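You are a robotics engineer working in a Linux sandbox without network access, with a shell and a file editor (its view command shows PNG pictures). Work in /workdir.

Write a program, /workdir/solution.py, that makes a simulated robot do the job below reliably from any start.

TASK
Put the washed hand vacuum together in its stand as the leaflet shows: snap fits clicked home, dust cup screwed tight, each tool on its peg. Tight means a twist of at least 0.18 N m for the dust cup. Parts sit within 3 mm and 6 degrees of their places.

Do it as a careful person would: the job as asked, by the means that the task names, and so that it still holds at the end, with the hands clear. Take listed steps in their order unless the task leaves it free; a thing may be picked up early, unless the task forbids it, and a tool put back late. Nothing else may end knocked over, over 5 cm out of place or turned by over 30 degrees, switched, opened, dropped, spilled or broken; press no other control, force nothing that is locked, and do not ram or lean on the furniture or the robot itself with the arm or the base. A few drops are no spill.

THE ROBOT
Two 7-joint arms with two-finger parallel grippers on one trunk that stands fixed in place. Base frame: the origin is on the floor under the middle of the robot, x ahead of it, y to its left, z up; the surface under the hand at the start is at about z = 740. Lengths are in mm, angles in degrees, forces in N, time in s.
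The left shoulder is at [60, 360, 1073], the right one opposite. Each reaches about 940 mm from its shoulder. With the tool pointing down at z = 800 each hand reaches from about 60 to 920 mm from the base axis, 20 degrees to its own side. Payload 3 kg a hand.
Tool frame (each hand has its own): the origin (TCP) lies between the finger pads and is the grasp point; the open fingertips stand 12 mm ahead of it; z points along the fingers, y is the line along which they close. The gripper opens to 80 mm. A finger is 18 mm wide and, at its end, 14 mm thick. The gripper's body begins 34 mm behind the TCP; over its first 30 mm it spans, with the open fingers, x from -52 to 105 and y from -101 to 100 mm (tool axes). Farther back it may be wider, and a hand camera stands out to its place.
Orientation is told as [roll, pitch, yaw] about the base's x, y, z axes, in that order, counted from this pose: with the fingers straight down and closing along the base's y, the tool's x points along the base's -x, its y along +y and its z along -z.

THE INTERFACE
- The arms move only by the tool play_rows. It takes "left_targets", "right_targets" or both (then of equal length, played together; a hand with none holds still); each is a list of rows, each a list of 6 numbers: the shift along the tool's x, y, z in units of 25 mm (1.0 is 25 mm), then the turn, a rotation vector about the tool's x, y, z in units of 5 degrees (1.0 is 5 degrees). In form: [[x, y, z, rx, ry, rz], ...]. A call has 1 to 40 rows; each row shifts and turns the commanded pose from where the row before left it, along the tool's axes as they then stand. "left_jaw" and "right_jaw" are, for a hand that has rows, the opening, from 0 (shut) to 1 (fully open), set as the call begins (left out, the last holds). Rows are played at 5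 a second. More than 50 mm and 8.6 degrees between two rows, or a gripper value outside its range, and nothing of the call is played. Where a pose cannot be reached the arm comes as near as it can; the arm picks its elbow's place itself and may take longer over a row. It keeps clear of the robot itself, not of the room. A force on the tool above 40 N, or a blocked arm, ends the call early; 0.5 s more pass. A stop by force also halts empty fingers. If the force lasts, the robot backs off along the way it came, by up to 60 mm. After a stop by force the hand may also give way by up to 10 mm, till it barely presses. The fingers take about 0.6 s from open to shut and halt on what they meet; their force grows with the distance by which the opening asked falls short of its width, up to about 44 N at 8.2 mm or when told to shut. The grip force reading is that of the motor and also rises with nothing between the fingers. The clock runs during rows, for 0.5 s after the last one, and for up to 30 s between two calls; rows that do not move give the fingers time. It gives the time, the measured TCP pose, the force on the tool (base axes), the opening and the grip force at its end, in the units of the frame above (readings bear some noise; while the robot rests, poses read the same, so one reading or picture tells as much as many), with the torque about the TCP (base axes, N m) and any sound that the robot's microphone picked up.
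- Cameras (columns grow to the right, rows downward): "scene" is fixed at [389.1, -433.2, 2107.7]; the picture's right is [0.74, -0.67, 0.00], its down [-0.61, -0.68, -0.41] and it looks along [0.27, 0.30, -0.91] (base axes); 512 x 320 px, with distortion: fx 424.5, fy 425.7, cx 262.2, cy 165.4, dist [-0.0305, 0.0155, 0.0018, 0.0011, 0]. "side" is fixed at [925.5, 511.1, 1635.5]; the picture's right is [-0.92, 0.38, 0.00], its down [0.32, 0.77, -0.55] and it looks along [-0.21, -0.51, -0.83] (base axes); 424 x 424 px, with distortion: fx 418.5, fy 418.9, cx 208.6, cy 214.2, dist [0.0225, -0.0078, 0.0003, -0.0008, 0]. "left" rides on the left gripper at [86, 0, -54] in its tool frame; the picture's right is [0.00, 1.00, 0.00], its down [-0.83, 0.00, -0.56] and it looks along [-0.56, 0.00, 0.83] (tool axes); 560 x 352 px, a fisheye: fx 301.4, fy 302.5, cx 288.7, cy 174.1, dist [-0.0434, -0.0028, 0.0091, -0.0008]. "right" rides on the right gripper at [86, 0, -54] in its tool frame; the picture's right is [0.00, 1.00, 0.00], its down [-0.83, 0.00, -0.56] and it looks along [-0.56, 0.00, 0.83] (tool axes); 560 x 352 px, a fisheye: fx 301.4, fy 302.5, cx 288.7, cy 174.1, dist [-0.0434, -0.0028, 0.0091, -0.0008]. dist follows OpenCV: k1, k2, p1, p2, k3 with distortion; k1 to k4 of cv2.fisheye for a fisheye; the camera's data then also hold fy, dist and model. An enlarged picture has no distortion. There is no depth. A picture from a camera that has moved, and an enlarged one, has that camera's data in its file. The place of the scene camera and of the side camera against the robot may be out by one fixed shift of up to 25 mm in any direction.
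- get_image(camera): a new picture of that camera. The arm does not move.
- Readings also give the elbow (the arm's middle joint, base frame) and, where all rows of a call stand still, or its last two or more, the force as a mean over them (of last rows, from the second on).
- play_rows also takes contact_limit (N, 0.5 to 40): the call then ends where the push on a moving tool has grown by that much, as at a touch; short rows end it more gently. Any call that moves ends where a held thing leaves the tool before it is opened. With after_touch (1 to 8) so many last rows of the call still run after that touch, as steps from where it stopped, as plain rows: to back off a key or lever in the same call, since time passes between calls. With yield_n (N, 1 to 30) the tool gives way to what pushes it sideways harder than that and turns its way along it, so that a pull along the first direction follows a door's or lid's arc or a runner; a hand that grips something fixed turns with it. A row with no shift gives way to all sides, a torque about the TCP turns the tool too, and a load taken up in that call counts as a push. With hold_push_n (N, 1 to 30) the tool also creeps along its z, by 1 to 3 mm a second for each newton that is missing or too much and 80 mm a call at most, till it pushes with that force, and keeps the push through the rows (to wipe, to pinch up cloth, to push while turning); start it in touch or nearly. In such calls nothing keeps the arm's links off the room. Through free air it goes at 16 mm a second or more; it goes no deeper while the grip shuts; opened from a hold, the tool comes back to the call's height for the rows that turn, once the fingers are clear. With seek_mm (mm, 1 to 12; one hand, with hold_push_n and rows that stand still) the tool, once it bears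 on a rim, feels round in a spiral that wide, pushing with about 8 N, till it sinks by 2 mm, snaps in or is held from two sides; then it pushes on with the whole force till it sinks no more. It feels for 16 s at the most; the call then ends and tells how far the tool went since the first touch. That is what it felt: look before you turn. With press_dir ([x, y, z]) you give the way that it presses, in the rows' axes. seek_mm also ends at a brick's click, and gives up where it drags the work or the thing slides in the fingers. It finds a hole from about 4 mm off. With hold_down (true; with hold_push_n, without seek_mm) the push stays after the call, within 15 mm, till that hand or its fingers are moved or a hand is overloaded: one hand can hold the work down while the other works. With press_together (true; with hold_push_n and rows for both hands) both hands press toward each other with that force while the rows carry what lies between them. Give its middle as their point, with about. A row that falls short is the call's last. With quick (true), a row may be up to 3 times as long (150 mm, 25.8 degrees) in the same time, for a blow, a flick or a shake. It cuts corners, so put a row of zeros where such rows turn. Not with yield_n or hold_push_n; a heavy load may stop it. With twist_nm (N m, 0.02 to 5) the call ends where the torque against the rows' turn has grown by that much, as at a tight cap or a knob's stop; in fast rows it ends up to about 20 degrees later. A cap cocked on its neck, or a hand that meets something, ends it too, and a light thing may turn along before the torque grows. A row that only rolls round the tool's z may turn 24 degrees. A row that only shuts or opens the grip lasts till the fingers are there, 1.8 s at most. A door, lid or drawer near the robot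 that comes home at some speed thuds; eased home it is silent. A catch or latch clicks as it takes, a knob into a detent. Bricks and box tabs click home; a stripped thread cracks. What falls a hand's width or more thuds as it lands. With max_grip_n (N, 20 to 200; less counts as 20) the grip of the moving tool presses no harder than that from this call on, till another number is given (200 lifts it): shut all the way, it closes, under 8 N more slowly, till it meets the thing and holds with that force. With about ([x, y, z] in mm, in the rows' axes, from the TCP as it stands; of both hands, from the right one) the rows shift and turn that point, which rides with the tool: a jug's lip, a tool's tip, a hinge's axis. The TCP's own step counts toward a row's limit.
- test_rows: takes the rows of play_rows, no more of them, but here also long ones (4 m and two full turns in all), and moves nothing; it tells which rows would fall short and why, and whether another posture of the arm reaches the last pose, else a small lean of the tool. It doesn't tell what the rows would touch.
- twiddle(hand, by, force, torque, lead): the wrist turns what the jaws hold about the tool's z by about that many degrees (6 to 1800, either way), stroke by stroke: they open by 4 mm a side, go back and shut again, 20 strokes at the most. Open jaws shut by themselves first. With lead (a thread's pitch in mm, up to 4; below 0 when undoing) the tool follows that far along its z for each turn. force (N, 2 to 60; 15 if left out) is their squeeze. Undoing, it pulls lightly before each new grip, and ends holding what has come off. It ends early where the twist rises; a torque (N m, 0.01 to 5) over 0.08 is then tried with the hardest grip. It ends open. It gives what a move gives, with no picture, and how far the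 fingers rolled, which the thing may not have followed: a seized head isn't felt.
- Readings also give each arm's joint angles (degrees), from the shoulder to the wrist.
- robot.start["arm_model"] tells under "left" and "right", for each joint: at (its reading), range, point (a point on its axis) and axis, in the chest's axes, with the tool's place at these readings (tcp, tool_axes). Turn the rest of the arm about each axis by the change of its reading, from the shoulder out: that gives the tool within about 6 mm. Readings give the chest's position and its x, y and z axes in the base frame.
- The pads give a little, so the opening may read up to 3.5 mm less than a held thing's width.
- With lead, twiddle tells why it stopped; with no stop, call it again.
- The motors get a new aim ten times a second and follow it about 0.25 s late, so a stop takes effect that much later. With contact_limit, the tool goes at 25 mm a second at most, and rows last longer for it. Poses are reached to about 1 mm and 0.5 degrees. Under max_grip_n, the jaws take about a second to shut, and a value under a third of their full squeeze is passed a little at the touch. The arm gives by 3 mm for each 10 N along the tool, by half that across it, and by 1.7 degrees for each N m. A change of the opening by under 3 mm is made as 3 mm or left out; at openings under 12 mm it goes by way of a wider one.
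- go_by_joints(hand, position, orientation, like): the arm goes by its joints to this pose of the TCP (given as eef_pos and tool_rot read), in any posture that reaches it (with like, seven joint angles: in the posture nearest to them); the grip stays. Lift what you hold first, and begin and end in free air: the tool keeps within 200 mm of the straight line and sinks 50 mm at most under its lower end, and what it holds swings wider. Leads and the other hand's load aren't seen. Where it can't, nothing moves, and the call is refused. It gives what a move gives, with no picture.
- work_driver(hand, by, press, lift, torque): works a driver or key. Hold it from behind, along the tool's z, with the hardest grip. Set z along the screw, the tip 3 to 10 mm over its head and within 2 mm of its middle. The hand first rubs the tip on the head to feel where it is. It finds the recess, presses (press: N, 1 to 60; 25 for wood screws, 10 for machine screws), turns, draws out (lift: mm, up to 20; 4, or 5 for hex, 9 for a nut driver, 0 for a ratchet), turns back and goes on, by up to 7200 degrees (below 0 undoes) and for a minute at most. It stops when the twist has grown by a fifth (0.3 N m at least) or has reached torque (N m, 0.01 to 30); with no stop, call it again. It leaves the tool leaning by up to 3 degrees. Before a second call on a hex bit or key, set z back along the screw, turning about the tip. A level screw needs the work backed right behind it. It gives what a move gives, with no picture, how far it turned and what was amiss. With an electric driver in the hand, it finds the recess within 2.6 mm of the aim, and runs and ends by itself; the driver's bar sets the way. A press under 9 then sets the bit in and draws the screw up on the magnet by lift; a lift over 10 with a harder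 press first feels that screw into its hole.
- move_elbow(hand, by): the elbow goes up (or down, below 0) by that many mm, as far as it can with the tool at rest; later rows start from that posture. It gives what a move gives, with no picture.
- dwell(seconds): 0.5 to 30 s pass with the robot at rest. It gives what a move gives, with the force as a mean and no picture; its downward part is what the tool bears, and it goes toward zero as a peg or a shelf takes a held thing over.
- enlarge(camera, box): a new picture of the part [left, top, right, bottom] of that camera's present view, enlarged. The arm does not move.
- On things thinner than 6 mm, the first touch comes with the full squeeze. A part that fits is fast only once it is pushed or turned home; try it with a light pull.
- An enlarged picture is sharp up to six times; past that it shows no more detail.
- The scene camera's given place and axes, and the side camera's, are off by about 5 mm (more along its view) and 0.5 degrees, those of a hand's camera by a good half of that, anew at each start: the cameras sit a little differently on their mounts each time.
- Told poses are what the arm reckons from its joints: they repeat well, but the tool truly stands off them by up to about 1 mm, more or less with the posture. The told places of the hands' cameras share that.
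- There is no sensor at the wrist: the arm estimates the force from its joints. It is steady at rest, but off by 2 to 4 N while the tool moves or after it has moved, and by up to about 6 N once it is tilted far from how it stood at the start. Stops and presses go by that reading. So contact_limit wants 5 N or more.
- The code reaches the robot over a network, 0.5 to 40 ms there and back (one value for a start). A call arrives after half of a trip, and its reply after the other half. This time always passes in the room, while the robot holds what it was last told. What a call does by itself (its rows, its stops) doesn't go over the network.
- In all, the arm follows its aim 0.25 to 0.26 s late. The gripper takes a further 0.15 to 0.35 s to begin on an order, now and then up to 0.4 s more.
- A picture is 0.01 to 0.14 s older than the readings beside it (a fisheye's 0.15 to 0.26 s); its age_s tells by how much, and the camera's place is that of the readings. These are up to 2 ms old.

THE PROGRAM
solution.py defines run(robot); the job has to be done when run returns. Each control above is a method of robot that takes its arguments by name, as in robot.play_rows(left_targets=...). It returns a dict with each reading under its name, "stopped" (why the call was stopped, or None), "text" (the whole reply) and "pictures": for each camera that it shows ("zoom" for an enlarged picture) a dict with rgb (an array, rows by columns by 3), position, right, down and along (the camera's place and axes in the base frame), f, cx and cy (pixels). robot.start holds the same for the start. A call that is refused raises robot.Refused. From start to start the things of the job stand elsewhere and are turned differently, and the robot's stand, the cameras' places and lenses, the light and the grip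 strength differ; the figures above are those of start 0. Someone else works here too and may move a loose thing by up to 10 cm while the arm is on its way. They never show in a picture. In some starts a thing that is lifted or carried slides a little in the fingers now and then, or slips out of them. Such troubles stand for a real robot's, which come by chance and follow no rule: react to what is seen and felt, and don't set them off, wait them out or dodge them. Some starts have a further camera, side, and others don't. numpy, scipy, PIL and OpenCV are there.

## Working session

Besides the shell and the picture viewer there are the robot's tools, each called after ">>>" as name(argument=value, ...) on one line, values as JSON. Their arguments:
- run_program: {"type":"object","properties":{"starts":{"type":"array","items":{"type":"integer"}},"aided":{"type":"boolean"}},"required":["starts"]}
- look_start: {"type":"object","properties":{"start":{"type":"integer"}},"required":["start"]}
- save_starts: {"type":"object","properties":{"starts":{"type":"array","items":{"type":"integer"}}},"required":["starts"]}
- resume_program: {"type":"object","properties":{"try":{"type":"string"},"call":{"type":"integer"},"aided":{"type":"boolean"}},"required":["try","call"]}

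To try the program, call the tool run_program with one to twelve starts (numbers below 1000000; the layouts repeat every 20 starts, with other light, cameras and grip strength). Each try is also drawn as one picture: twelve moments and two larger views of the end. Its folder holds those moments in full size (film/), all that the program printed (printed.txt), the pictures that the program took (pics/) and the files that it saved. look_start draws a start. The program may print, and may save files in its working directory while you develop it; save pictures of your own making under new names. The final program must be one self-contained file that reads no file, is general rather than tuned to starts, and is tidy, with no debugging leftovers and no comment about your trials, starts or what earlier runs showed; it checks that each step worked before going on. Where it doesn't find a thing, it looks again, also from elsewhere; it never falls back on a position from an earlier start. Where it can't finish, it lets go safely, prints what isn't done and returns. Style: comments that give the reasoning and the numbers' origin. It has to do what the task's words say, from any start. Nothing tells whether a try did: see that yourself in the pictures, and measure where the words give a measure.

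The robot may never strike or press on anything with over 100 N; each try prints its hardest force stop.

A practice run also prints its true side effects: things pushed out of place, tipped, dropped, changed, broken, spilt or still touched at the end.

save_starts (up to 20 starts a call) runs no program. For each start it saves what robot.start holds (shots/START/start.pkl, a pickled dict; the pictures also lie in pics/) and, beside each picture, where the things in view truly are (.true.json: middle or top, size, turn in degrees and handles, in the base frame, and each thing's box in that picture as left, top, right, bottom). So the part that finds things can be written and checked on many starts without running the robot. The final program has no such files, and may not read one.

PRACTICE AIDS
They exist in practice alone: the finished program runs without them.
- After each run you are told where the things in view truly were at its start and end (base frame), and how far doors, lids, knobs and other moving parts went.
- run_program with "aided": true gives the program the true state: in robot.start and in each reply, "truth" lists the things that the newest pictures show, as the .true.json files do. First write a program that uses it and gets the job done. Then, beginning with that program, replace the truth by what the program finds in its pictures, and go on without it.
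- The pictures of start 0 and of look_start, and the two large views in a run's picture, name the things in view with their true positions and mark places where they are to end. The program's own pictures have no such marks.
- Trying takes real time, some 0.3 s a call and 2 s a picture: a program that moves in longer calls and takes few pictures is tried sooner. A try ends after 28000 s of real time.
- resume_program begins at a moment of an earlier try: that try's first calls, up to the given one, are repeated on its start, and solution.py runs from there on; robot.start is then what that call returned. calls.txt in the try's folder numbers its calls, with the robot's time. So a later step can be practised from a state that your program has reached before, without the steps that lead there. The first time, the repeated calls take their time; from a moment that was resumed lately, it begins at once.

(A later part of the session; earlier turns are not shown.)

```bash
cd /workdir && cat src/80_job*
```

```text
# ======================================================================================
# The job
# ======================================================================================

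# Tool poses (x, y outward, yaw) for looking over the table from above the leaflet and the finished
# vacuum. Each spot shows from several sides. The second round is for things that the first one misses.
SURVEYS = (((700, 450, -90), (720, 180, -90), (640, 100, 0), (720, 30, 90), (700, 250, 90), (580, 350, 0)),
           ((560, 540, 0), (760, 560, -45), (780, 300, -20), (770, 90, 30), (520, 20, 45), (500, 240, 0), (520, 420, 90)))
SURVEY_Z = 1020
PARKING = (420, 420, 1060)

TRIES = 7               # fresh starts that each part gets
GRIP = 30               # N: pads at this force carry about 40 N of push, more than any snap fit wants
PRESS = 32              # N: snap fits want up to 25, and the robot stops itself at 40
STIFFNESS = np.array([6.7, 6.7, 1.7])       # N per mm that the aim lies beyond a blocked tool
TIGHT = 0.45            # N m: the 0.18 asked for, with room for the reading's 0.1 of noise
# Where to aim next when a part lands on a rim: mm toward the camera, which is the less sure direction, and across.
# The steps are as wide as the narrowest chamfer.
SEARCH = 1.2 * np.array([(0, 0), (1, 0), (-1, 0), (0, 1), (0, -1), (2, 0), (-2, 0), (1.5, 1.5), (-1.5, 1.5), (1.5, -1.5), (-1.5, -1.5)])


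class Job:
    def __init__(self, robot):
        self.link = Link(robot)
        self.arms = [Arm(self.link, side) for side in ("left", "right")]
        self.bench = Bench()
        self.planner = Planner(self.bench, self.arms)
        self.carrying = None        # the move that is under way
        self.tamped = set()         # the parts that have been pressed with the fingertips since they were put on
        self.tight = False

    # ---- getting about ----

    def travel(self, arm, goal, posture=None):
        if posture is None:
            (posture,), (cost,) = postures_for(arm.chain, goal[None], np.vstack([SEEDS, arm.joints]))
            if cost == np.inf:
                raise Trouble(f"out of the {arm.side} arm's reach")
        way = self.planner.path(arm, goal, posture)
        # The robot finds its own way within a hop, so the hops are kept short.
        stops = [joints for a, b in zip(way, way[1:])
                 for joints in np.linspace(a, b, math.ceil(np.abs((b - a) / (30, 30, 30, 30, 45, 45, 70)).max()) + 1)[1:]]
        for joints in stops[:-1]:
            arm.hop(arm.chain.forward(joints[None])[0][0], joints)
        arm.hop(goal, posture)
        arm.play([Arm.STILL] * 3)       # a picture is a quarter of a second old

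    def park(self, arm):
        goal = shift(np.array(PARKING) * (1, arm.outward, 1)) @ DOWN
        if apart(arm.T, goal)[0] > 20:
            self.travel(arm, goal)

    def give_way_to(self, arm):
        self.park(next(other for other in self.arms if other is not arm))

    def withdraw(self, arm):
        """Lifts the hand, wherever it is, till it is clear of everything."""
        balls = placed(arm.balls(), np.array([raised(arm.T, rise) for rise in Planner.RISES]))
        free = (self.bench.clearance(balls) > 12) & ((balls[..., 2] - balls[..., 3]).min(1) > OVERHEAD)
        if not free[0]:
            arm.step(0, 0, Planner.RISES[free.argmax() if free.any() else -1], contact_limit=2 * TOUCH)

    # ---- looking ----

    def survey(self):
        """Maps the table. Parts that are still where the map has them aren't searched for again."""
        bench, views = self.bench, []
        for poses in SURVEYS:
            for arm in self.arms:
                self.give_way_to(arm)
                arm.jaws(80)        # open fingers hide the least
                for x, y, yaw in poses:
                    self.travel(arm, shift(x, y * arm.outward, SURVEY_Z) @ turn(Z, yaw * arm.outward) @ DOWN)
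                    views.append(arm.look())
            if not bench.find_supports(views):
                continue
            bench.calibrate(views, (6, 4, 2.5, 1.5))
            bench.forget_moved(views)
            self.search(bench.missing(), views)
            if bench.begun and poses is SURVEYS[0]:
                if bench.due() in bench.missing():      # it may have got onto its seat, where no search of the table finds it
                    bench.things[bench.due()] = Thing(bench.due(), bench.seat(bench.due()))
                    self.secure(bench.due())
                self.search(self.check_seated(bench.suspects), views)
                bench.suspects.clear()
            if not bench.missing():
                return
        if "stand" not in bench.things:
            raise Trouble("the stand isn't to be seen")

    def search(self, names, views):
        """Finds these parts in the views. Doubtful finds get a close look, and the next best is tried if they fail it."""
        bench = self.bench
        for _ in range(3):
            doubtful = bench.find_parts(names, views)
            bench.calibrate(views, (2.5, 1.5, 1))
            bench.settle()
            for thing in sorted((bench.things[name] for name in doubtful), key=lambda thing: thing.centre[1]):
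                try:
                    # Chance edges can pass for a lying part from one side, but hardly from two.
                    for _ in range(1 if thing.axis[2] > 0.99 else 2):
                        self.look_closely(thing)
                except Trouble:
                    bench.refute(thing)
            names = [name for name in doubtful if name not in bench.things]
            if not names:
                return

    def go_and_see(self, thing, end_on=False):
        """Brings a hand to where its camera sees the thing well, and gives that arm."""
        arm, goal, posture = self.planner.viewpoint(thing, end_on)
        self.bench.used_eyes.append((thing.name, apply(goal, CAMERA)))
        self.give_way_to(arm)
        self.travel(arm, goal, posture)
        return arm

    def look_closely(self, thing):
        self.confirm(thing, self.go_and_see(thing).look(thing.skin))

    def check_ends(self, name):
        """A round body fits its picture end for end, too. A close look onto one end tells which way it points."""
        thing = self.bench.things[name]
        ways = [copy.copy(thing), thing.end_for_end()]
        view = self.go_and_see(thing, end_on=True).look(np.concatenate([way.skin for way in ways]))
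        shares = [refit(way, [view], resting_slack(way, 1), self.bench.others(thing)) for way in ways]
        thing.T = ways[np.argmax(shares)].T
        self.confirm(thing, view)
        if name == "filter" and wrong_end(thing, view, self.bench.others(thing)):
            thing.T = thing.end_for_end().T

    def check_seated(self, names):
        """Looks whether these parts are still in their places. Gives those that are gone from there."""
        bench = self.bench
        names = [name for name in bench.seated if name in names]
        for name in names:
            bench.seated.remove(name)
            self.secure(name)
            if name not in bench.seated:
                print(f"The {name} isn't in its place any more.")
        return [name for name in names if name not in bench.things]

    def confirm(self, thing, view):
        """Makes sure that a close view shows a resting thing about where the map has it, and puts the map right."""
        bench, seen = self.bench, copy.copy(thing)
        share = refit(seen, [view], resting_slack(thing, 1), bench.others(thing))
        if thing.name not in bench.seated:      # nothing else can have taken the place of a seated part
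            share *= plausible(seen, view, bench.others(thing))
        if share < SEEN[thing.name]:
            bench.refute(thing)
            raise Trouble(f"the {thing.name} isn't where it was")
        thing.T = seen.T

    def sight_load(self, arm, view):
        """Finds how the part lies in the fingers: it can shift along the pads and swivel between them."""
        axes, pads, guesses = arm.T[:3, :3], apply(arm.T, PAD * Z), []
        for slide, swivel in itertools.product((0, 10), (0, -20, 20)):
            load = arm.load
            load.T = shift(0, 0, -slide) @ about(turn(axes[:, 1], swivel), pads) @ load.T
            guesses.append((refit(load, [view], (1, 0.3, 1, 0.5, 2.5, 0.5), self.bench.others(load), axes), load.T))
            if guesses[0][0] > SEEN[arm.held]:       # it is about where it was
                break
        share, T = max(guesses, key=lambda guess: guess[0])
        if share < SEEN[load.name]:
            if arm.opening < arm.least_opening or arm.reading("grip_force") < 0.25:      # nothing is between the pads
                arm.held = None
            raise Trouble(f"the {load.name} isn't in the fingers as it should be")
        arm.grip = inverse(arm.T) @ T

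    def sight_seat(self, name, view, load=()):
        """Finds what the part goes onto, if the view shows it."""
        bench = self.bench
        receiver = bench.things[PARTS[name].onto]
        before, others = receiver.T, [*bench.others(receiver), *load]
        if len(visible_edges(receiver, view, others)) < 40:
            return
        share = refit(receiver, [view], (1, 1, 0.3, 0.01, 0.01, 0.01 if receiver.shape.round else 0.2), others)
        moved = apply(receiver.T @ inverse(before), bench.seat(name)[:3, 3]) - bench.seat(name)[:3, 3]
        if share < SEEN[receiver.name] or np.linalg.norm(moved) > 8:
            receiver.T = before
            bench.refute(receiver)
            raise Trouble(f"the {receiver.name} isn't where it was")
        for other in ["stand", *bench.seated]:
            if bench.things[other] is not receiver:
                bench.things[other].T = shift(moved) @ bench.things[other].T

    def mouth(self, name):
        """Points round the top of what the part goes onto."""
        seat = self.bench.seat(name)
        return apply(seat, np.array(list(itertools.product((-26, 26), (-26, 26), (PARTS[name].travel, PARTS[name].travel - 20)))))

    # ---- taking and leaving ----

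    def come_down(self, arm, thing, grasp, station, opening, rises=None):
        """Brings the open hand down over a part, aiming by two pictures on the way."""
        thing.T = station.part
        arm.jaws(opening)
        self.travel(arm, raised(thing.T @ grasp.T, station.rise), station.posture)
        views = []
        for rise in rises or (station.rise, 32):
            arm.reach(raised(thing.T @ grasp.T, rise), contact_limit=TOUCH)
            views.append(arm.look(thing.skin))
            self.confirm(thing, views[-1])
        refit(thing, views, resting_slack(thing, 1), self.bench.others(thing))

    def pinch_lightly(self, arm, width, least, most):
        """Grips a soft part with a force between these two, so that it stays about round.

        The jaws miss the opening asked by up to 1 mm and push with 5.4 N for each mm, and they make no
        small changes. So they open and shut again until the force is right.
        """
        ask = width - 0.4
        for tries in range(25):
            arm.jaws(ask, max_grip_n=200)
            force, dent = arm.reading("grip_force"), width - arm.opening
            if force <= least:
                ask -= 0.2 + 0.3 * max(-dent, 0)
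            elif force >= most or dent > 1.5 + tries / 5:
                ask += np.clip((force - (least + most) / 2) / 8, 0.2, 0.5)
            else:
                return
            arm.jaws(width + 5)
        raise Trouble("the jaws find no light grip")

    def take(self, move):
        name, arm, grasp, thing = move.name, move.arm, move.grasp, self.bench.things[move.name]
        self.give_way_to(arm)
        self.come_down(arm, thing, grasp, move.source, grasp.width + 10)
        self.planner.failed.append(grasp)       # till the part is let go as planned
        arm.reach(thing.T @ grasp.T, pace=5, contact_limit=TOUCH)
        least, most = grasp.width - 4.5, grasp.width + 4.5
        if grasp.width == RING_WALL:
            least, most = 1, RING_WALL + 0.6        # a tray's rim would read 4.8
            arm.step(0, 0, -2.7)                    # down to what the ring lies on
            arm.jaws(0, max_grip_n=20)
        elif name == "ring":
            self.pinch_lightly(arm, grasp.width, 0.35, 1.5)
        elif name == "foam":
            self.pinch_lightly(arm, grasp.width - 1.5, 0.6, 2.8)
        else:
            arm.jaws(0, max_grip_n=GRIP)
        if not least < arm.opening < most:
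            raise Trouble(f"the fingers closed to {arm.opening:.0f} mm on the {name}")
        arm.held, arm.grip, arm.least_opening = name, inverse(grasp.T), max(arm.opening - 4, 1)
        self.carrying = move._replace(source=move.source._replace(part=thing.T))
        self.bench.picked_up(name)
        self.tamped.discard(name)
        if name == "cup":
            self.tight, self.bench.screwed = False, 0.0
        arm.reach(raised(thing.T @ grasp.T, 14), pace=2)
        arm.reach(raised(thing.T @ grasp.T, move.source.rise))
        self.sight_load(arm, arm.look(arm.load.skin))

    def let_go(self, arm, rise):
        load = Thing(arm.held, arm.load.T)
        arm.jaws(self.carrying.grasp.width + 7)
        self.bench.things[load.name], arm.held, self.carrying = load, None, None
        arm.reach(raised(arm.aim, rise), contact_limit=2 * TOUCH)

    def put_down(self, arm, station):
        """Leaves the held part on a free place."""
        def tool(rise):
            return raised(station.part, rise) @ inverse(arm.grip)

        name = arm.held
        self.travel(arm, tool(station.rise), station.posture)
        try:
            self.sight_load(arm, arm.look(arm.load.skin))
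        except Trouble as trouble:      # if it is still there, it is set down by feel and not dropped
            print(trouble)
        if not arm.line(tool(25), contact_limit=TOUCH):
            arm.line(tool(-0.5), pace=2, contact_limit=TOUCH)
        self.let_go(arm, station.rise)
        self.bench.things[name].T = station.part

    def latched(self, name):
        """Whether all snap fits up to this part have been heard to click, and none to pop open since."""
        due = sum(PARTS[other].snaps for other in {name, *self.bench.seated})
        return self.link.sounds.count("snap") - self.link.sounds.count("pop") >= due

    def press(self, arm, name, idle, force, depth):
        """Pushes straight down, up to that force, by `depth` at most or till the awaited click; then eases off."""
        start, aim, awaited = arm.T[:3, 3], arm.aim, not self.latched(name)
        for _ in range(16):
            load, moved = arm.force - idle, arm.T[:3, 3] - start
            if load[2] > force - 1 or -moved[2] > depth or awaited and self.latched(name):
                break
            # Under load the arm also gives sideways; that would tip the work, so it is steered back.
            if arm.step(*0.7 * (load / STIFFNESS - moved)[:2], -min(2.5, (force - load[2]) / STIFFNESS[2])):
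                break
        arm.line(raised(aim, arm.T[2, 3] - aim[2, 3]))

    def insert(self, arm, station):
        """Lowers the held part into its place and presses it home."""
        name = arm.held
        part = PARTS[name]

        def tool(rise, aside=(0, 0)):
            seat = self.bench.seat(name)
            return shift(*aside, rise) @ pose(station.part[:3, :3], seat[:3, 3]) @ inverse(arm.grip)

        def look():
            view = arm.look(np.concatenate([arm.load.skin, self.mouth(name)]))
            self.sight_load(arm, view)
            self.sight_seat(name, view, [arm.load])

        def lower(rise, aside):
            """Goes down to that height over the seat, or till the part bears on something. Gives the height reached."""
            for _ in range(3):
                stopped = arm.line(tool(rise, aside), pace=1.5, contact_limit=TOUCH)
                if not stopped or "left the tool" not in stopped:
                    break
            if name in SOFT and rise > 0:       # these slide in the fingers before the arm feels a rim
                self.sight_load(arm, arm.look(arm.load.skin))
            return arm.load.T[2, 3] - self.bench.seat(name)[2, 3]

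        end = RING_DROP if name == "ring" else 0
        self.travel(arm, tool(end + station.rise), station.posture)
        # A hand that leans far has the seat under its camera's chin; it stands back for the first look.
        back = -50 * arm.T[:2, 2] * (arm.T[2, 0] > 0.5)
        arm.reach(tool(end + station.rise, back))
        look()
        arm.reach(tool(end + station.rise))
        toward = unit((apply(arm.T, CAMERA) - arm.load.centre) * (1, 1, 0))
        for aside in SEARCH @ np.array([toward, np.cross(Z, toward)])[:, :2]:
            arm.reach(tool(part.travel + 6), contact_limit=TOUCH)
            look()
            arm.reach(tool(part.travel + 3, aside), contact_limit=TOUCH)
            idle = arm.force
            gap = lower(max(part.snug - 6, end), aside)
            if gap < part.snug - 3:
                break
            arm.step(0, 0, part.travel + 5 - gap, pace=3)
        else:
            raise Trouble(f"the {name} doesn't go in")
        # From here the part is guided. If it binds, the hand gives way to it; drawn out, it would take the others along.
        for _ in range(3):
            if gap > end + 2:
                self.ease(arm, idle)
                gap = lower(end - 0.5, (arm.aim[:2, 3] - tool(0)[:2, 3]))
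        if part.snaps and not self.latched(name):
            self.press(arm, name, idle, PRESS, gap + 6)
        self.let_go(arm, station.rise)

    def tamp(self, name):
        """Presses a part home with the fingertips. Those for the ring and the foam straddle what these are on."""
        thing, opening = self.bench.things[name], dict(ring=42, foam=27).get(name, 0)
        grasp = Grasp(0, shift(0, 0, thing.shape.height) @ DOWN @ shift(0, 0, -12), opening)
        upright = raised(self.bench.seat(name), max(thing.centre[2] - thing.shape.middle[2] - self.bench.seat(name)[2, 3], 0))
        choices = self.planner.stations(name, Planner.alike(name, upright), grasp, opening, 28, skip=(name, PARTS[name].onto))
        if not choices:
            raise Trouble(f"no hand can press on the {name}")
        arm, station = min(choices.items(), key=lambda item: item[1].cost)
        self.give_way_to(arm)
        arm.jaws(opening, max_grip_n=200)
        self.travel(arm, raised(station.part @ grasp.T, station.rise), station.posture)
        arm.reach(raised(station.part @ grasp.T, 8), contact_limit=TOUCH)
        idle, home = arm.force, self.bench.seat(name)[2, 3] + thing.shape.height + 12
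        arm.step(0, 0, home - 1 - arm.T[2, 3], pace=1.5, contact_limit=TOUCH)
        hard = PARTS[name].snaps or name not in SOFT and not self.latched(name)
        self.press(arm, name, idle, PRESS + 3 if hard else TOUCH, arm.T[2, 3] - home + 3)
        arm.reach(raised(arm.aim, station.rise))
        arm.jaws(40)
        self.tamped.add(name)
        return arm

    def sight_on_seat(self, arm, name):
        """Looks for a part at its seat and on the way there. Gives the pose that the picture shows, or None."""
        bench, part = self.bench, PARTS[name]
        seat, others = bench.seat(name), bench.others(bench.things[name])
        view = arm.look(np.concatenate([Thing(name, seat).skin, Thing(name, raised(seat, part.snug)).skin, self.mouth(name)]))
        guesses = []
        for rise in np.linspace(0, part.snug, part.snug // 10 + 1):       # it may have stuck on the way
            guess = Thing(name, raised(seat, rise))
            share = refit(guess, [view], (0.3, 0.3, 1.5, 1.5, 1.5, 0.01 if guess.shape.round else 2), others)
            guesses.append((share * plausible(guess, view, others) - 0.05 * (rise > 0), guess.T))
        share, T = max(guesses, key=lambda guess: guess[0])
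        return T if share > SEEN[name] else None

    def sits_home(self, name, T):
        """The task allows 3 mm and 6 degrees.

        A part that is right down is held centred and upright by what it is on, closer than a picture
        could tell. So it is the height that counts, and for a flat nozzle the heading.
        """
        off = inverse(self.bench.seat(name)) @ T
        return (math.hypot(*off[:2, 3]) < 4 and angle(off[:3, 2], Z) < 8 and abs(off[2, 3]) < 2.5
                and (SHAPES[name].round or abs(heading(off[:3, 0])) < 5))

    def secure(self, name, arm=None):
        """Checks a part that should be on its seat, and presses it home if need be.

        The first look is from where the given hand stands. Nothing is concluded against the part
        without a second look from elsewhere. The map gets the pose that the pictures show, or none.
        """
        bench, thing, home = self.bench, self.bench.things[name], False
        for tamps in range(3):
            shown = None
            for second in (False, True):
                T = self.sight_on_seat(arm if arm and not second else self.go_and_see(thing), name)
                shown = shown if T is None else T
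                if T is not None and self.sits_home(name, T):
                    break
            if shown is None:
                break
            thing.T = shown
            # A tamp is harder than any snap fit wants, so after one the picture is proof enough.
            home = self.sits_home(name, shown) and (self.latched(name) or not PARTS[name].snaps or name in self.tamped)
            if home or tamps == 2:
                break
            arm = self.tamp(name)
        # A part that has clicked home or is screwed tight is never taken up again: the whole vacuum would come along.
        if not home and (self.latched(name) if PARTS[name].snaps else name == "cup" and self.tight):
            print(f"The {name} is fast, though the pictures don't show it in its place.")
            thing.T, home = bench.seat(name), True
        if home:
            thing.T = pose(bench.seat(name)[:3, :3], (*thing.centre[:2], bench.seat(name)[2, 3]))
            bench.seated.append(name)
        elif shown is None:
            del bench.things[name]

    def shove(self, name):
        """Slides a part that no fingers can get round into the open, and finds it anew."""
        arm, station, way = self.planner.shove(name)
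        self.give_way_to(arm)
        arm.jaws(0)
        self.travel(arm, raised(station.part @ DOWN, station.rise), station.posture)
        arm.reach(station.part @ DOWN, pace=5, contact_limit=TOUCH)
        self.bench.lost[name] = self.bench.things.pop(name).centre + way
        arm.step(way, pace=4, contact_limit=TOUCH)
        arm.step(-4 * unit(way))
        self.withdraw(arm)
        self.survey()

    def install(self, name):
        """Brings a part home. That may take several moves: a neighbour set aside, a second grip."""
        bench = self.bench
        for _ in range(7):
            if name not in bench.things:
                raise Trouble(f"the {name} isn't to be seen")
            if name not in SOFT and (name == "filter" or name in bench.lost or bench.things[name].axis[2] < 0.9):
                self.check_ends(name)
            if name == "ring" and name in bench.lost:
                self.look_closely(bench.things[name])
            move = self.planner.first_move(name)
            if move:
                self.take(move)
                (self.insert if move.to_seat else self.put_down)(move.arm, move.target)
                self.planner.failed.pop()
                if move.to_seat:
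                    self.secure(name, move.arm)
                elif move.name == "ring":       # it has dropped onto its boss, perhaps askew
                    bench.things[name].T, bench.lost[name] = raised(bench.things["boss"].T, BOSS_SEAT), bench.things["boss"].centre
            else:
                self.shove(name)
            if name in bench.seated:
                return
        raise Trouble(f"the {name} won't go home")

    # ---- the dust cup's thread ----

    def ease(self, arm, idle):
        """Moves a gripping hand sideways till it hardly pushes on the work."""
        load = (arm.force - idle) * (1, 1, 0)
        if np.linalg.norm(load) > 2.5:
            arm.step(load / STIFFNESS)

    def screw_cup(self):
        """One hand holds the motor, which would turn along in the stand; the other turns the cup."""
        bench = self.bench
        (holder, hold, holding), (turner, twist, turning) = self.planner.screwing()
        motor, cup = bench.things["motor"], bench.things["cup"]
        self.park(turner)
        self.come_down(holder, motor, hold, holding, hold.width + 12, (24, 0))      # from higher up, the cup hides it
        holder.reach(motor.T @ hold.T, pace=5, contact_limit=TOUCH)
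        holder_idle = holder.force
        holder.jaws(0, max_grip_n=20)       # slips at about 0.65 N m, so the thread can't be stripped
        if abs(holder.opening - hold.width) > 3.5:
            raise Trouble("the hand missed the motor")
        self.ease(holder, holder_idle)
        self.come_down(turner, cup, twist, turning, twist.width + 8)
        start = cup.T @ twist.T

        def torques():
            return np.array([turner.reading("torque")[2], -holder.reading("torque")[2]])

        def roll(degrees, **limits):
            before = turner.aim
            stopped = turner.line(before @ turn(Z, degrees) @ shift(0, 0, CUP_THREAD * degrees / 360), turn_pace=3, **limits)
            bench.screwed += apart(before, turner.aim)[1]
            return stopped

        while not self.tight:
            if bench.screwed > 720:
                raise Trouble("the cup's thread doesn't take")
            turner.reach(start, pace=5, turn_pace=8, contact_limit=TOUCH if turner.T[2, 3] > start[2, 3] + 5 else None)
            idle, slack = turner.force, torques()
            turner.jaws(0, max_grip_n=GRIP)
            if abs(turner.opening - twist.width) > 3.5:
                raise Trouble("the hand missed the cup")
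            self.ease(turner, idle)
            turner.step(0, 0, -3)        # 5 N, so that the thread catches
            for _ in range(2):
                stopped = roll(STROKE / 2, twist_nm=0.3)
                self.ease(turner, idle)
                # The twist grows by 0.13 N m a degree once the cup is down on the ring.
                for _ in range(8 if stopped or np.mean(torques() - slack) > 0.2 else 0):
                    if np.mean(torques() - slack) > TIGHT:
                        self.tight = True
                        break
                    roll(1.5)
                if self.tight:
                    break
            turner.jaws(twist.width + 8)
            turner.aim = turner.T
        cup.T = bench.seat("cup")
        turner.reach(raised(turner.aim, turning.rise), contact_limit=2 * TOUCH)
        self.park(turner)
        holder.jaws(hold.width + 12)
        holder.reach(raised(holder.aim, holding.rise), contact_limit=2 * TOUCH)
        if not self.latched("cup"):       # a sideways push has unlatched the motor
            self.tamp("cup")

    # ---- the whole ----

    def recover(self):
        """Frees both hands after trouble, the upper one first."""
        move = self.carrying
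        if move:
            self.bench.lost[move.name] = move.arm.T[:3, 3]
        for arm in sorted(self.arms, key=lambda arm: -arm.T[2, 3]):
            try:
                # A held part goes back where it came from, unless it is so far on that it would pull the others off.
                if arm.held and apart(arm.load.T, self.bench.seat(arm.held))[0] > PARTS[arm.held].snug - 3:
                    self.withdraw(arm)
                    self.put_down(arm, move.source)
                    del self.bench.lost[move.name]
            except Exception as trouble:
                print(trouble)
            try:
                arm.held = None
                arm.jaws(min(arm.opening + 10, 80))
                self.withdraw(arm)
                self.park(arm)
            except Trouble as trouble:
                print(trouble)
        self.carrying = None

    def undone(self):
        return [f"the {name} isn't in its place" for name in PARTS if name not in self.bench.seated] \
            + ["the cup isn't screwed tight"] * (not self.tight)

    def work(self):
        self.survey()
        for name in PARTS:
            if name not in self.bench.seated:
                self.install(name)
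            if name == "cup" and not self.tight:
                self.screw_cup()
        self.check_seated(["cone", *PEG_X])
        for arm in self.arms:
            self.park(arm)
        if self.undone():
            raise Trouble("something has come off again")


def run(robot):
    job, setbacks = Job(robot), Counter()
    while max(setbacks.values(), default=0) < TRIES:
        try:
            job.work()
            print("The vacuum is put together.")
            return
        except Exception as trouble:        # whatever it was, the hands must not be left in the work
            print(trouble)
            setbacks[job.bench.due()] += 1
            job.recover()
    print("Not done:", "; ".join(job.undone()))
```

```bash
cd /workdir && cat src/00_head.py src/25_catalogue.py src/26_parts.py src/50_arm.py src/60_bench.py
```

```text
"""Puts the hand vacuum together in its stand, in the order of the leaflet.

The leaflet's steps: battery into the stand's socket; motor unit onto it (click); sealing ring; pleated
filter, hole down (click); foam sleeve; mesh strainer; dust cup (screwed tight); nose cone (click); the
four tools onto their pegs.

How it is done:
- The hand cameras look over the table, and known shapes are fitted to the edges in their pictures. The
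  fixed cameras aren't used: they may be out by 25 mm, and the fits want about 1 mm.
- A planner picks hand, grasp and posture for each part, and sets it down for a second grip if it lies
  so that no hand can bring it home in one go.
- Before a part is lowered, one picture shows both it and what it goes onto, so that the errors of the
  camera and of the arm drop out. All moves near things end at a light touch.
- Each step is checked: by a picture, by the click of a snap fit, by the twist on the cup. After any
  trouble the hands are freed, the table is mapped afresh, and the job goes on from what is then seen.
"""
# ======================================================================================
# The things of the job
# ======================================================================================

# How each paint looks against the table top, which is the white card for every picture. The numbers
# are logarithms: brightness, red over green, blue over green, then the spread of brightness and of hue.
# The thin orange ring blurs with what is behind it, so it has two looks: over wood and over grey.
PAINTS = dict(
    black=(-1.3, 0.0, 0.02, 0.27, 0.08), dark=(-1.0, 0.0, 0.0, 0.45, 0.07), grey=(-0.52, -0.01, 0.03, 0.22, 0.06),
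    steel=(-0.45, 0.03, -0.01, 0.4, 0.07), striped=(-0.5, 0.03, -0.02, 0.35, 0.07), white=(-0.2, 0.02, -0.01, 0.28, 0.06),
    gold=(-0.75, 0.15, -0.4, 0.3, 0.13), wood=(-0.5, 0.2, -0.31, 0.3, 0.08), blue=(-1.0, -0.4, 0.45, 0.55, 0.18),
    teal=(-1.1, -0.5, 0.0, 0.3, 0.2), orange=((-0.8, 0.55, -0.52, 0.3, 0.13), (-0.7, 0.43, -0.22, 0.3, 0.075)))

# Outlines as (radius, height, paint), measured in enlarged pictures of the parts. Each part stands
# as it does in the finished vacuum, with its foot at height 0.
SOCKET_X = -95                                                      # along the stand, from its middle
PEG_X = dict(tube=-25, crevice=20, brush=65, mattress=110)          # the leaflet's view from above
TOOL_BORE = [(0, 22, "dark"), (9.5, 22, "dark")]
OUTLINES = dict(
    battery=[(0, 0, "black"), (23, 0, "black"), (24.6, 1.8, "black"), (24.6, 57.8, "black"), (19.1, 57.8, "black"),
             (19.1, 65.9, "black"), (17.6, 68, "black"), (12, 68, "gold"), (8, 68, "black"), (0, 68, "black")],
    motor=[(0, 12, "dark"), (19.4, 12, "dark"), (19.4, 2, "dark"), (20.4, 0, "white"), (24.6, 0, "white"),
           (24.6, 17.1, "striped"), (24.6, 27.6, "white"), (24.6, 55, "white"), (20.2, 55, "grey"), (20.2, 69.5, "grey"),
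           (19.7, 70, "grey"), (6, 70, "grey"), (6, 78.7, "grey"), (4.5, 82, "grey"), (0, 82, "grey")],
    ring=[(21, 0, "orange"), (24.6, 0, "orange"), (24.6, 5, "orange"), (21, 5, "orange")],
    filter=[(0, 14, "dark"), (6.1, 14, "dark"), (6.1, 2, "dark"), (7.4, 0, "grey"), (12.7, 0, "grey"),
            (12.7, 4.1, "white"), (12.7, 36, "grey"), (12.7, 38.3, "grey"), (11.6, 40, "grey"), (0, 40, "grey")],
    foam=[(13, 0, "blue"), (16.3, 0, "blue"), (16.3, 36, "blue"), (13, 36, "blue")],
    strainer=[(0, 42, "dark"), (17.7, 42, "dark"), (17.7, 0, "steel"), (19.6, 0, "steel"), (19.6, 5, "striped"),
              (19.6, 37, "steel"), (19.6, 42.3, "steel"), (18.6, 45, "steel"), (0, 45, "steel")],
    cup=[(21.7, 0, "dark"), (24.7, 0, "dark"), (24.7, 7, "grey"), (24.7, 62.7, "grey"), (14, 62.7, "grey"),
         (14, 70.3, "grey"), (12.6, 72, "grey"), (8, 72, "dark"), (8, 60, "grey"), (21.7, 60, "grey")],
    cone=[(16, 0, "white"), (24.6, 0, "white"), (24.6, 12, "white"), (11, 29.2, "white"), (9.1, 29.2, "white"),
          (9.1, 38, "white"), (6.4, 38, "dark"), (6.4, 11, "dark"), (14.5, 11, "dark")],
    tube=[(10, 0, "white"), (12.6, 0, "white"), (12.6, 24, "white"), (11.6, 85, "white"), (9.1, 85, "white"),
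          (9.1, 100, "white"), (6.4, 100, "dark"), (6.4, 22, "dark"), (9.5, 22, "dark")],
    crevice=TOOL_BORE + [(10, 0, "black"), (12.5, 0, "black"), (12.5, 24, "black"), (4.8, 40, "black", 6.8, 1.2),
                         (3.2, 85, "black", 7.3, 0.9), (0, 85, "black")],
    brush=TOOL_BORE + [(10, 0, "teal"), (12.5, 0, "teal"), (12.5, 24, "teal"), (15, 32, "teal"), (13.6, 32, "black"),
                       (16.6, 52, "black"), (0, 52, "black")],
    mattress=TOOL_BORE + [(10, 0, "grey"), (12.5, 0, "grey"), (12.5, 24, "grey"), (4.4, 52, "grey", 2.7, 23),
                          (4.4, 58, "grey", 2.7, 23), (0, 58, "grey")],
    boss=[(0, 0, "wood"), (21.5, 0, "wood"), (21.5, 12, "wood"), (20.4, 12, "wood"), (18, 16, "wood"), (0, 16, "wood")])
PLATE = [(0, 0, "grey"), (20, 0, "grey", 120, 40), (20, 18, "grey", 120, 40), (18, 20, "grey", 120, 40), (0, 20, "grey")]
SOCKET = [(25.3, 20, "grey"), (31.4, 20, "grey"), (29.5, 46, "grey"), (26.9, 46, "dark")]
PEG = [(0, 20, "grey"), (9, 20, "grey"), (9, 36.5, "grey"), (7, 41, "grey"), (0, 41, "grey")]
TRAY = [(0, 0, "wood"), (10, 0, "wood", 100, 125), (10, 10, "wood", 100, 125), (5, 10, "wood", 100, 125),
        (5, 6, "wood", 100, 125), (0, 6, "wood")]


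def panel(width, length, thickness, middle):
    half = (width / 2 - 1, length / 2 - 1)
    return Solid([(0, 0, "white"), (1, 0, "white", *half), (1, thickness, "white", *half), (0, thickness, "white")],
                 (*middle, 0), spacing=5)


SHAPES = {name: Shape(Solid(outline)) for name, outline in OUTLINES.items()}
SHAPES["tray"] = Shape(Solid(TRAY, spacing=4))
SHAPES["stand"] = Shape(Solid(PLATE, spacing=3), Solid(SOCKET, (SOCKET_X, 0, 0)),
                        *(Solid(PEG, (x, 0, 0)) for x in PEG_X.values()))
# The leaflet is an A3 board that leans back; the inner panels stand for the lines of its printed grid.
SHAPES["leaflet"] = Shape(panel(420, 297, 2, (0, 148.5)), panel(404, 86, 2.6, (0, 138)), panel(202, 258, 2.6, (0, 138)),
                          panel(404, 258, 2.3, (0, 138)), panel(92, 39, 2.6, (151, 43)))
LEAFLET_LEAN = turn(X, 60)


@functools.lru_cache(maxsize=None)
def oval(name, squeeze):
    """A soft part that the pads have made narrower by `squeeze` mm. Its girth stays the same."""
    return Shape(Solid([(r - squeeze / 2, z, paint, squeeze * math.pi / 4, 0) for r, z, paint in OUTLINES[name]]))

# onto: what the part is lined up with. seat: height of its foot over the stand's underside when it is
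# home. travel: how far above that it first reaches over what is there. snug: how far above that it
# meets the rim that it has to get past. snaps: it has to be pressed. pinches: heights on the part at
# which the pads may take it, best first; a second number is the heading along which the fingers must
# close on a flat nozzle, a third how much shallower they take one that lies flat. The low pinches
# are for a part that has fallen.
Part = namedtuple("Part", "onto seat travel snug snaps pinches")
PARTS = dict(       # in the leaflet's order; the tools from the outermost peg in, so none is reached over
    battery=Part("stand", 20, 26, 26, False, (46, 36, 26, 16)),
    motor=Part("battery", 78, 10, 10, True, (48, 38, 28, 18)),
    ring=Part("motor", 133, 27, 15, False, (-0.5,)),
    filter=Part("motor", 148, 12, 12, True, (24, 17, 31, 10)),
    foam=Part("filter", 148, 40, 40, False, (30, 22)),
    strainer=Part("foam", 148, 40, 36, False, (34, 24, 12)),
    cup=Part("strainer", 142, 51, 45, False, (50, 40, 28, 18)),
    cone=Part("cup", 201, 10, 10, True, (8.5, 35.5)),
    mattress=Part("stand", 20, 21, 21, False, ((56, 90), (56, 0), (55, 0, 6), (12, 0), (12, 90))),
    brush=Part("stand", 20, 21, 21, False, (40, 15)),
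    crevice=Part("stand", 20, 21, 21, False, ((70, 0), (58, 0), (76, 0), (50, 90, 4), (14, 0), (14, 90))),
    tube=Part("stand", 20, 21, 21, False, (72, 91.5, 56, 36, 16)))
SOFT = ("ring", "foam")     # they are pinched lightly, and they fit either way up
CUP_THREAD = 4.0        # mm: the thread's pitch, and about how far the cup sinks from its first turn to tight

TABLE_Z = 740.0
FLOORS = dict(tray=6, stand=20)                 # how high things stand on these
BOSS_SEAT = 12                                  # the ring waits on a boss, this far over its tray's floor
WORK_AREA = ((450, 990), (-620, 620))           # x and y of the table before the robot
IN_REACH = ((450, 990), (-764, 764))            # a part that falls may roll farther
APRON = 150                                     # this far before the stand's middle, the table's edge is still 50 mm off
OVERHEAD = 865.0                                # above this, no loose part can be met (the tube is 100 mm tall)


# ======================================================================================
# Driving the arms
# ======================================================================================

TOUCH = 8       # N: a guarded move ends here, clear of the force reading's 4 N of drift


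class Link:
    """The line to the robot. It keeps the latest readings and all that the microphone has heard."""

    def __init__(self, robot):
        self.robot, self.readings, self.sounds = robot, robot.start, []

    def call(self, control, **arguments):
        try:
            reply = getattr(self.robot, control)(**{key: value for key, value in arguments.items() if value is not None})
        except self.robot.Refused as refusal:
            raise Trouble(f"{control} was refused: {refusal}") from None
        if "left_eef_pos" in reply:
            self.readings = reply
        for line in reply["text"].splitlines():
            if line.startswith("heard:"):
                self.sounds += line[6:].replace(",", " ").split()
        return reply


class Arm:
    STILL = [0.0] * 6

    def __init__(self, link, side):
        start = link.robot.start
        self.link, self.side, self.outward = link, side, 1 if side == "left" else -1
        self.chain = Chain(start["arm_model"][side], pose(np.transpose(start["chest axes"]), start["chest position"]),
                           self.outward)
        self.aim = self.T       # the pose last commanded
        self.mount = Mount()
        self.first_view = View(start["pictures"][side], self.mount, self.T, self.opening)
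        self.held, self.grip = None, None       # the part's name, and its pose in the tool
        self.least_opening = 0                  # jaws that shut farther have lost it

    def reading(self, name):
        return np.array(self.link.readings[f"{self.side}_{name}"], float)

    @property
    def T(self):
        return pose(Rotation.from_euler("xyz", self.reading("tool_rot"), degrees=True).as_matrix(),
                    self.reading("eef_pos")) @ DOWN

    @property
    def joints(self):
        return self.reading("joint angles")

    @property
    def force(self):
        return self.reading("wrist_force")

    @property
    def opening(self):
        return float(self.reading("gripper_width"))

    @property
    def load(self):
        # The foam goes oval between the pads. Taken for round, it would seem farther off than it is.
        squeeze = np.clip(round(2 * SHAPES["foam"].radius - 0.4 - self.opening), 0, 6) if self.held == "foam" else 0
        return Thing(self.held, self.T @ self.grip, squeeze)

    def balls(self):
        """The hand and what it holds, in the tool frame."""
        balls = hand_balls(round(self.opening))
        if self.held:
            balls = np.concatenate([balls, np.c_[apply(self.grip, SHAPES[self.held].skin[:200]), np.full(200, 3)]])
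        return balls

    def play(self, rows, opening=None, **options):
        """Plays rows; gives the reason if they were stopped."""
        if opening is not None:
            options[self.side + "_jaw"] = float(np.clip(opening / 80, 0, 1))
        for k in range(0, len(rows), 40):
            stopped = self.link.call("play_rows", **{self.side + "_targets": rows[k:k + 40]}, **options)["stopped"]
            if stopped:
                return stopped
        return None

    def jaws(self, opening, **options):
        self.play([self.STILL] * 4, opening, **options)

    def line(self, goal, pace=20.0, turn_pace=6.0, **limits):
        """Moves the aim straight to the goal, `pace` mm a row, and lets the arm settle.

        The joints move in steps that leave the tool some 0.3 mm to either side of its aim. Correcting
        by the readings would only add a second such error, so the rows count from the aim.
        """
        start = self.aim
        mm, degrees = apart(start, goal)
        count = max(1, math.ceil(mm / pace), math.ceil(degrees / turn_pace))
        marks = [between(start, goal, k / count) for k in range(count + 1)]
        steps = [inverse(a) @ b for a, b in zip(marks, marks[1:])]
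        rows = [np.r_[T[:3, 3] / 25, np.degrees(rotvec(T[:3, :3])) / 5].tolist() for T in steps]
        stopped = self.play(rows + [self.STILL] * 3, **limits)
        self.aim = goal
        if stopped:     # the aim then lies on the line, as far along as the tool got
            way, got = (np.r_[T[:3, 3] - start[:3, 3], 50 * rotvec(start[:3, :3].T @ T[:3, :3])] for T in (goal, self.T))
            self.aim = between(start, goal, way @ got / (way @ way)) if way @ way > 1 else self.T
        return stopped

    def step(self, *by, **options):
        return self.line(shift(*by) @ self.aim, **options)

    def must_go_on(self, stopped):
        """Whether a move is to be taken up again after this stop. Soft parts seem to leave the tool when they don't."""
        if stopped and "left the tool" not in stopped:
            raise Trouble(f"the {self.side} arm was {stopped}")
        if self.held and self.opening < self.least_opening:
            name, self.held = self.held, None
            raise Trouble(f"the {name} slipped out of the fingers")
        return bool(stopped)

    def reach(self, goal, **options):
        """Goes to the goal in a straight line through free air."""
        for _ in range(4):
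            if max(apart(self.aim, goal)) > 0.05 and self.must_go_on(self.line(goal, **options)):
                continue
            if max(apart(self.T, goal)) < 1.3:
                return
            self.aim = self.T       # more than the joints' steps explain: the robot's aim isn't the one reckoned here
        if max(apart(self.T, goal)) > 4:
            raise Trouble(f"the {self.side} arm falls short of its goal")

    def hop(self, goal, posture):
        """Goes to the goal by the joints, ending in about that posture."""
        R = (goal @ DOWN)[:3, :3]
        yaw = math.atan2(R[1, 0], R[0, 0])
        rest = turn(Z, -math.degrees(yaw))[:3, :3] @ R      # taken apart this way, a level tool is no special case
        angles = np.degrees([math.atan2(-rest[1, 2], rest[1, 1]), math.atan2(-rest[2, 0], rest[0, 0]), yaw])
        for _ in range(3):
            try:
                stopped = self.link.call("go_by_joints", hand=self.side, position=goal[:3, 3].tolist(),
                                         orientation=angles.tolist(), like=posture.tolist())["stopped"]
            except Trouble:     # refused: over a short hop the straight line is nearly the same way
                return self.reach(goal, contact_limit=2 * TOUCH)
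            self.aim = self.T if stopped else goal
            if not self.must_go_on(stopped):
                return

    def look(self, points=None):
        """A picture from this hand's camera: all of it, or enlarged round the given points."""
        if points is None:
            picture = self.link.call("get_image", camera=self.side)["pictures"][self.side]
        else:
            # The camera rides with the tool, so the first picture tells where in the frame a point is.
            uv = self.first_view.pixels(apply(self.first_view.tool @ inverse(self.T), points))
            size = np.array(self.first_view.rgb.shape[1::-1])
            low, high = np.clip(uv.min(0), 0, size), np.clip(uv.max(0), 0, size)
            half = np.clip((high - low).max() / 2 + 15, 45, size[1] // 2 - 1)
            middle = np.clip((low + high) / 2, half, size - half)
            box = [int(v) for v in (*(middle - half), *(middle + half))]
            picture = self.link.call("enlarge", camera=self.side, box=box)["pictures"]["zoom"]
        return View(picture, self.mount, self.T, self.opening)


# ======================================================================================
# The map of the table
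# ======================================================================================

class Bench:
    # A rating is the share of edges found times the match of colours. A thing's true pose rates 0.2 to
    # 0.6. Empty places rate under 0.15, a wrong pose of the right thing up to 0.25, and a white part
    # on the leaflet's lines up to 0.35.
    FOUND, LIKELY, SURE = 0.14, 0.3, 0.42

    def __init__(self):
        self.things = {}        # by name: the stand, the trays, the ring's boss, and each part that isn't in a hand
        self.seated = []        # the parts that are in their places
        self.suspects = set()   # those of them that a picture has since failed to show there
        self.begun = False      # whether anything has been picked up yet
        self.ratings = {}       # by name: how a part rated when it was found
        self.screwed = 0.0      # degrees that the cup has been turned since it was put on
        self.refuted = []       # things that a close look didn't find where the map had them
        self.used_eyes = []     # where a camera has been to check on something: (the thing's name, the place)
        self.lost = {}          # by name: where a part was when it left the fingers unasked

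    def others(self, thing):
        """What may hide a thing."""
        return [t for t in self.things.values() if t.name not in (thing.name, "tray")
                and np.linalg.norm(t.centre - thing.centre) < t.shape.bound + thing.shape.bound + 120]

    def loose(self):
        return [name for name in PARTS if name in self.things and name not in self.seated]

    def missing(self):
        return [name for name in PARTS if name not in self.things]

    def supports(self):
        return [t for t in self.things.values() if t.name in FLOORS]

    def seat(self, name):
        """Where the part belongs: on its peg, or on the axis of what it goes onto."""
        T = self.things["stand"].T @ shift(PEG_X.get(name, SOCKET_X), 0, PARTS[name].seat)
        if PARTS[name].onto != "stand":
            T[:2, 3] = self.things[PARTS[name].onto].centre[:2]
        return raised(T, -CUP_THREAD * min(self.screwed / 360, 1)) if name == "cup" else T

    def due(self):
        """The part whose turn it is."""
        return next((name for name in PARTS if name not in self.seated), None)

    def clearance(self, balls, skip=()):
        """For each set of balls (n, m, 4), the least room between it and anything on the map."""
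        points, radius = balls[..., :3].reshape(-1, 3), balls[..., 3].ravel()
        gap = points[:, 2] - TABLE_Z
        low, high = points.min(0) - radius.max() - 20, points.max(0) + radius.max() + 20
        for name, thing in self.things.items():
            centre, bound = thing.centre, thing.shape.bound
            if name not in skip and np.all((centre + bound > low) & (centre - bound < high)):
                near = np.flatnonzero(points[:, 2] - radius < thing.skin[:, 2].max() + 20)
                near = near[np.linalg.norm(points[near] - centre, axis=1) - radius[near] < bound + 20]
                gap[near] = np.minimum(gap[near], thing.distance(points[near]))
        return (gap - radius).reshape(balls.shape[:2]).min(1)

    def rate(self, thing, views, reaches=(4, 2.5, 1.5), slack=None):
        """Fits a thing to plain views, and tells how well its edges and its colours are borne out."""
        others = self.others(thing)
        edges, = fit([thing], views, [slack or resting_slack(thing, 3)], others, reaches)
        return edges * colour_match(thing, views, others) * min(1, 0.4 + 0.2 * len(views))

    def credit(self, thing):
        """A find counts for half each time that a close look has failed to see it there, or if it is far from where the part fell."""
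        doubts = sum(t.name == thing.name and np.linalg.norm(t.centre - thing.centre) < 12 and angle(t.axis, thing.axis) < 30
                     for t in self.refuted)
        return 0.5 ** (doubts + (not self.likely_at(thing.name, thing.centre)))

    def refute(self, thing):
        """Notes that a close look didn't show a thing where the map has it."""
        if thing.name in self.loose():
            self.refuted.append(self.things.pop(thing.name))
        elif thing.name in self.seated:
            self.suspects.add(thing.name)

    def picked_up(self, name):
        """Takes a part off the map, with all that was learnt about where it isn't: it may end up anywhere now."""
        del self.things[name]
        self.refuted = [thing for thing in self.refuted if thing.name != name]
        self.lost.pop(name, None)
        self.begun = True

    def likely_at(self, name, spots):
        """Which of the spots are near where the part fell or, if it never did, in the work area."""
        if name in self.lost:
            return np.linalg.norm((spots - self.lost[name])[..., :2], axis=-1) < 250
        return in_work_area(spots)

    def find_supports(self, views):
        """Puts the stand, the two trays and the leaflet on the map; tells whether the stand was found."""
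        plans, found = [Plan(view, 12) for view in views], {}

        def search(name, keys, poses, **options):
            rated = [(self.rate(t, best_views(t, views, 6), (12, 7, 4, 2.5), (8, 8, 0.01, 0.01, 0.01, 4)), t)
                     for t in candidates(name, poses, plans, 2 + 2 * len(keys), **options)]
            for rating, thing in sorted(rated, key=lambda item: -item[0]):
                if keys and rating > self.FOUND and all(np.linalg.norm(thing.centre - t.centre) > 150 for t in found.values()):
                    found[keys.pop(0)] = thing

        search("stand", ["stand"], all_headings(SHAPES["stand"], [np.eye(4)], 12))
        if "stand" not in found:
            return False
        search("tray", ["first tray", "second tray"], all_headings(SHAPES["tray"], [np.eye(4)], 12))
        # The leaflet faces the robot from behind the stand.
        middle = found["stand"].centre
        search("leaflet", ["leaflet"], [turn(Z, degrees) @ LEAFLET_LEAN for degrees in range(-120, -59, 5)],
               possible=lambda spots: (np.abs(spots[..., 0] - middle[0] - 175) < 70) & (np.abs(spots[..., 1] - middle[1]) < 160))
        # Close looks have placed the stand better than these views can, unless it has moved since.
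        if self.seated and max(apart(found["stand"].T, self.things["stand"].T)) < 4:
            del found["stand"]
        self.things.update(found)
        for name in PARTS:      # what is in the stand goes with it
            if name in self.seated and "stand" in found:
                self.things[name].T = self.seat(name)
        return True

    def before_leaflet(self, spots):
        """The leaflet shows pictures of the parts, so nothing under or behind it counts."""
        if "leaflet" not in self.things:
            return np.ones(spots.shape[:-1], bool)
        across, up, _ = np.moveaxis(apply(inverse(self.things["leaflet"].T), spots), -1, 0)
        return (np.abs(across) > 215) | (up < -4)

    def forget_moved(self, views):
        """Takes off the map the loose parts that the views don't show well where it has them, or that are on the vacuum."""
        for name in self.loose():
            thing, wanted = self.things[name], min(self.LIKELY, 0.8 * self.ratings.get(name, 1))
            if thing.foot > OVERHEAD - 60 or self.rate(thing, best_views(thing, views)) < wanted:
                del self.things[name]

    def find_parts(self, names, views):
        """Searches the views for these parts and maps those that it finds. Gives the finds that want a close look."""
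        plans, rated, doubtful = [Plan(view, 4) for view in views if names], [], []
        for name in names:
            standing, *fallen = SHAPES[name].rests()[:2 if name in SOFT else None]
            count = 5 + sum(t.name == name for t in self.refuted)
            # Each search is slower and less likely to be wanted than the one before, so it is made only if need be.
            searches = [(True, [standing]), (True, fallen)]
            if name in self.lost:
                searches += [(True, SHAPES[name].slants()), (False, [standing]), (False, fallen)]
            for near, some in searches:
                if not any(rating * self.credit(thing) > self.LIKELY and thing.name == name for rating, thing in rated):
                    finds = candidates(name, all_headings(SHAPES[name], some, 4), plans, count, self.supports(),
                                       lambda spots: self.before_leaflet(spots) & (self.likely_at(name, spots) == near))
                    rated += [(self.rate(t, best_views(t, views)), t) for t in finds]
        # The best ratings go first, and no two things can be in the same place.
        for rating, thing in sorted(rated, key=lambda item: -item[0] * self.credit(item[1])):
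            taken = [t for t in self.things.values() if t.name in PARTS]
            if rating > self.FOUND and thing.name not in self.things and not any(
                    t.distance(thing.skin).min() < -3 or np.linalg.norm(t.centre - thing.centre) < 15 for t in taken):
                self.things[thing.name], self.ratings[thing.name] = thing, rating
                if rating * self.credit(thing) < self.SURE:
                    doubtful.append(thing.name)
        ring = "ring" in names and "ring" not in self.lost and self.things.get("ring")
        if ring and ring.foot > surface_under(ring.centre, self.supports()) + BOSS_SEAT / 2:
            self.things["boss"] = Thing("boss", raised(ring.T, -BOSS_SEAT))
        return doubtful

    def calibrate(self, views, reaches):
        """Finds how the hand cameras truly sit, from things whose sizes and heights are known.

        That takes the full trays: with fewer things in view, the result would only get worse.
        """
        if self.begun:
            return
        things = [t for t in self.things.values() if t.name != "boss" and t.axis[2] > 0.999]
        slack = [(3, 3, 0.01, 0.01, 0.01, 0.01 if t.shape.round else 2) for t in things]
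        fit(things, views, slack, reaches=reaches, mounts=list(dict.fromkeys(view.mount for view in views)))

    def settle(self):
        """Pictures tell the height of a lying part to a few mm only; what it rests on tells it better."""
        for thing in (self.things[name] for name in self.loose()):
            if abs(thing.axis[2]) < 0.99:
                points = apply(thing.T, thing.shape.edge_at)
                gap = min((points[:, 2] - surface_under(points, self.supports())).min(),
                          *(np.min(t.distance(points)) for t in self.supports()))
                if abs(gap) < 3:
                    thing.T = raised(thing.T, -gap)
                thing.T = raised(thing.T, max(surface_under(points, self.supports()).min() - thing.foot, 0))

    def free_spots(self, name, radius):
        """Places where a part can be left for a while: the trays and the table before the stand; for the ring, its boss."""
        if name == "ring":      # it is let go just above: a finger that rested on the boss would drag the tray as it opens
            return [thing.T[:3, 3] + (thing.shape.height + 2) * Z for thing in self.things.values() if thing.name == "boss"]
        stand = self.things["stand"].T
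        before = -stand[:3, 1] * np.sign(stand[0, 1])
        spots = [stand[:3, 3] + np.clip(95 + radius, 125, APRON) * before + along * stand[:3, 0] for along in (0, -70, 70, 130)]
        spots += [apply(t.T, np.array([x, y, 0.0])) for t in self.supports() if t.name == "tray"
                  for x in (-60, 0, 60) for y in (-85, -30, 30, 85)]
        spots = np.array([(*spot[:2], surface_under(spot, self.supports())) for spot in spots])
        room = np.array([min(t.distance(spot + (0, 0, 14)) for t in self.things.values() if t.name not in (name, "tray"))
                         for spot in spots])
        # Room for a finger beside the part; the roomiest of the near places first.
        order = np.argsort(np.linalg.norm(spots - stand[:3, 3], axis=1) - 3 * np.minimum(room, 70))
        return [spots[k] for k in order if room[k] > radius + 22]
```

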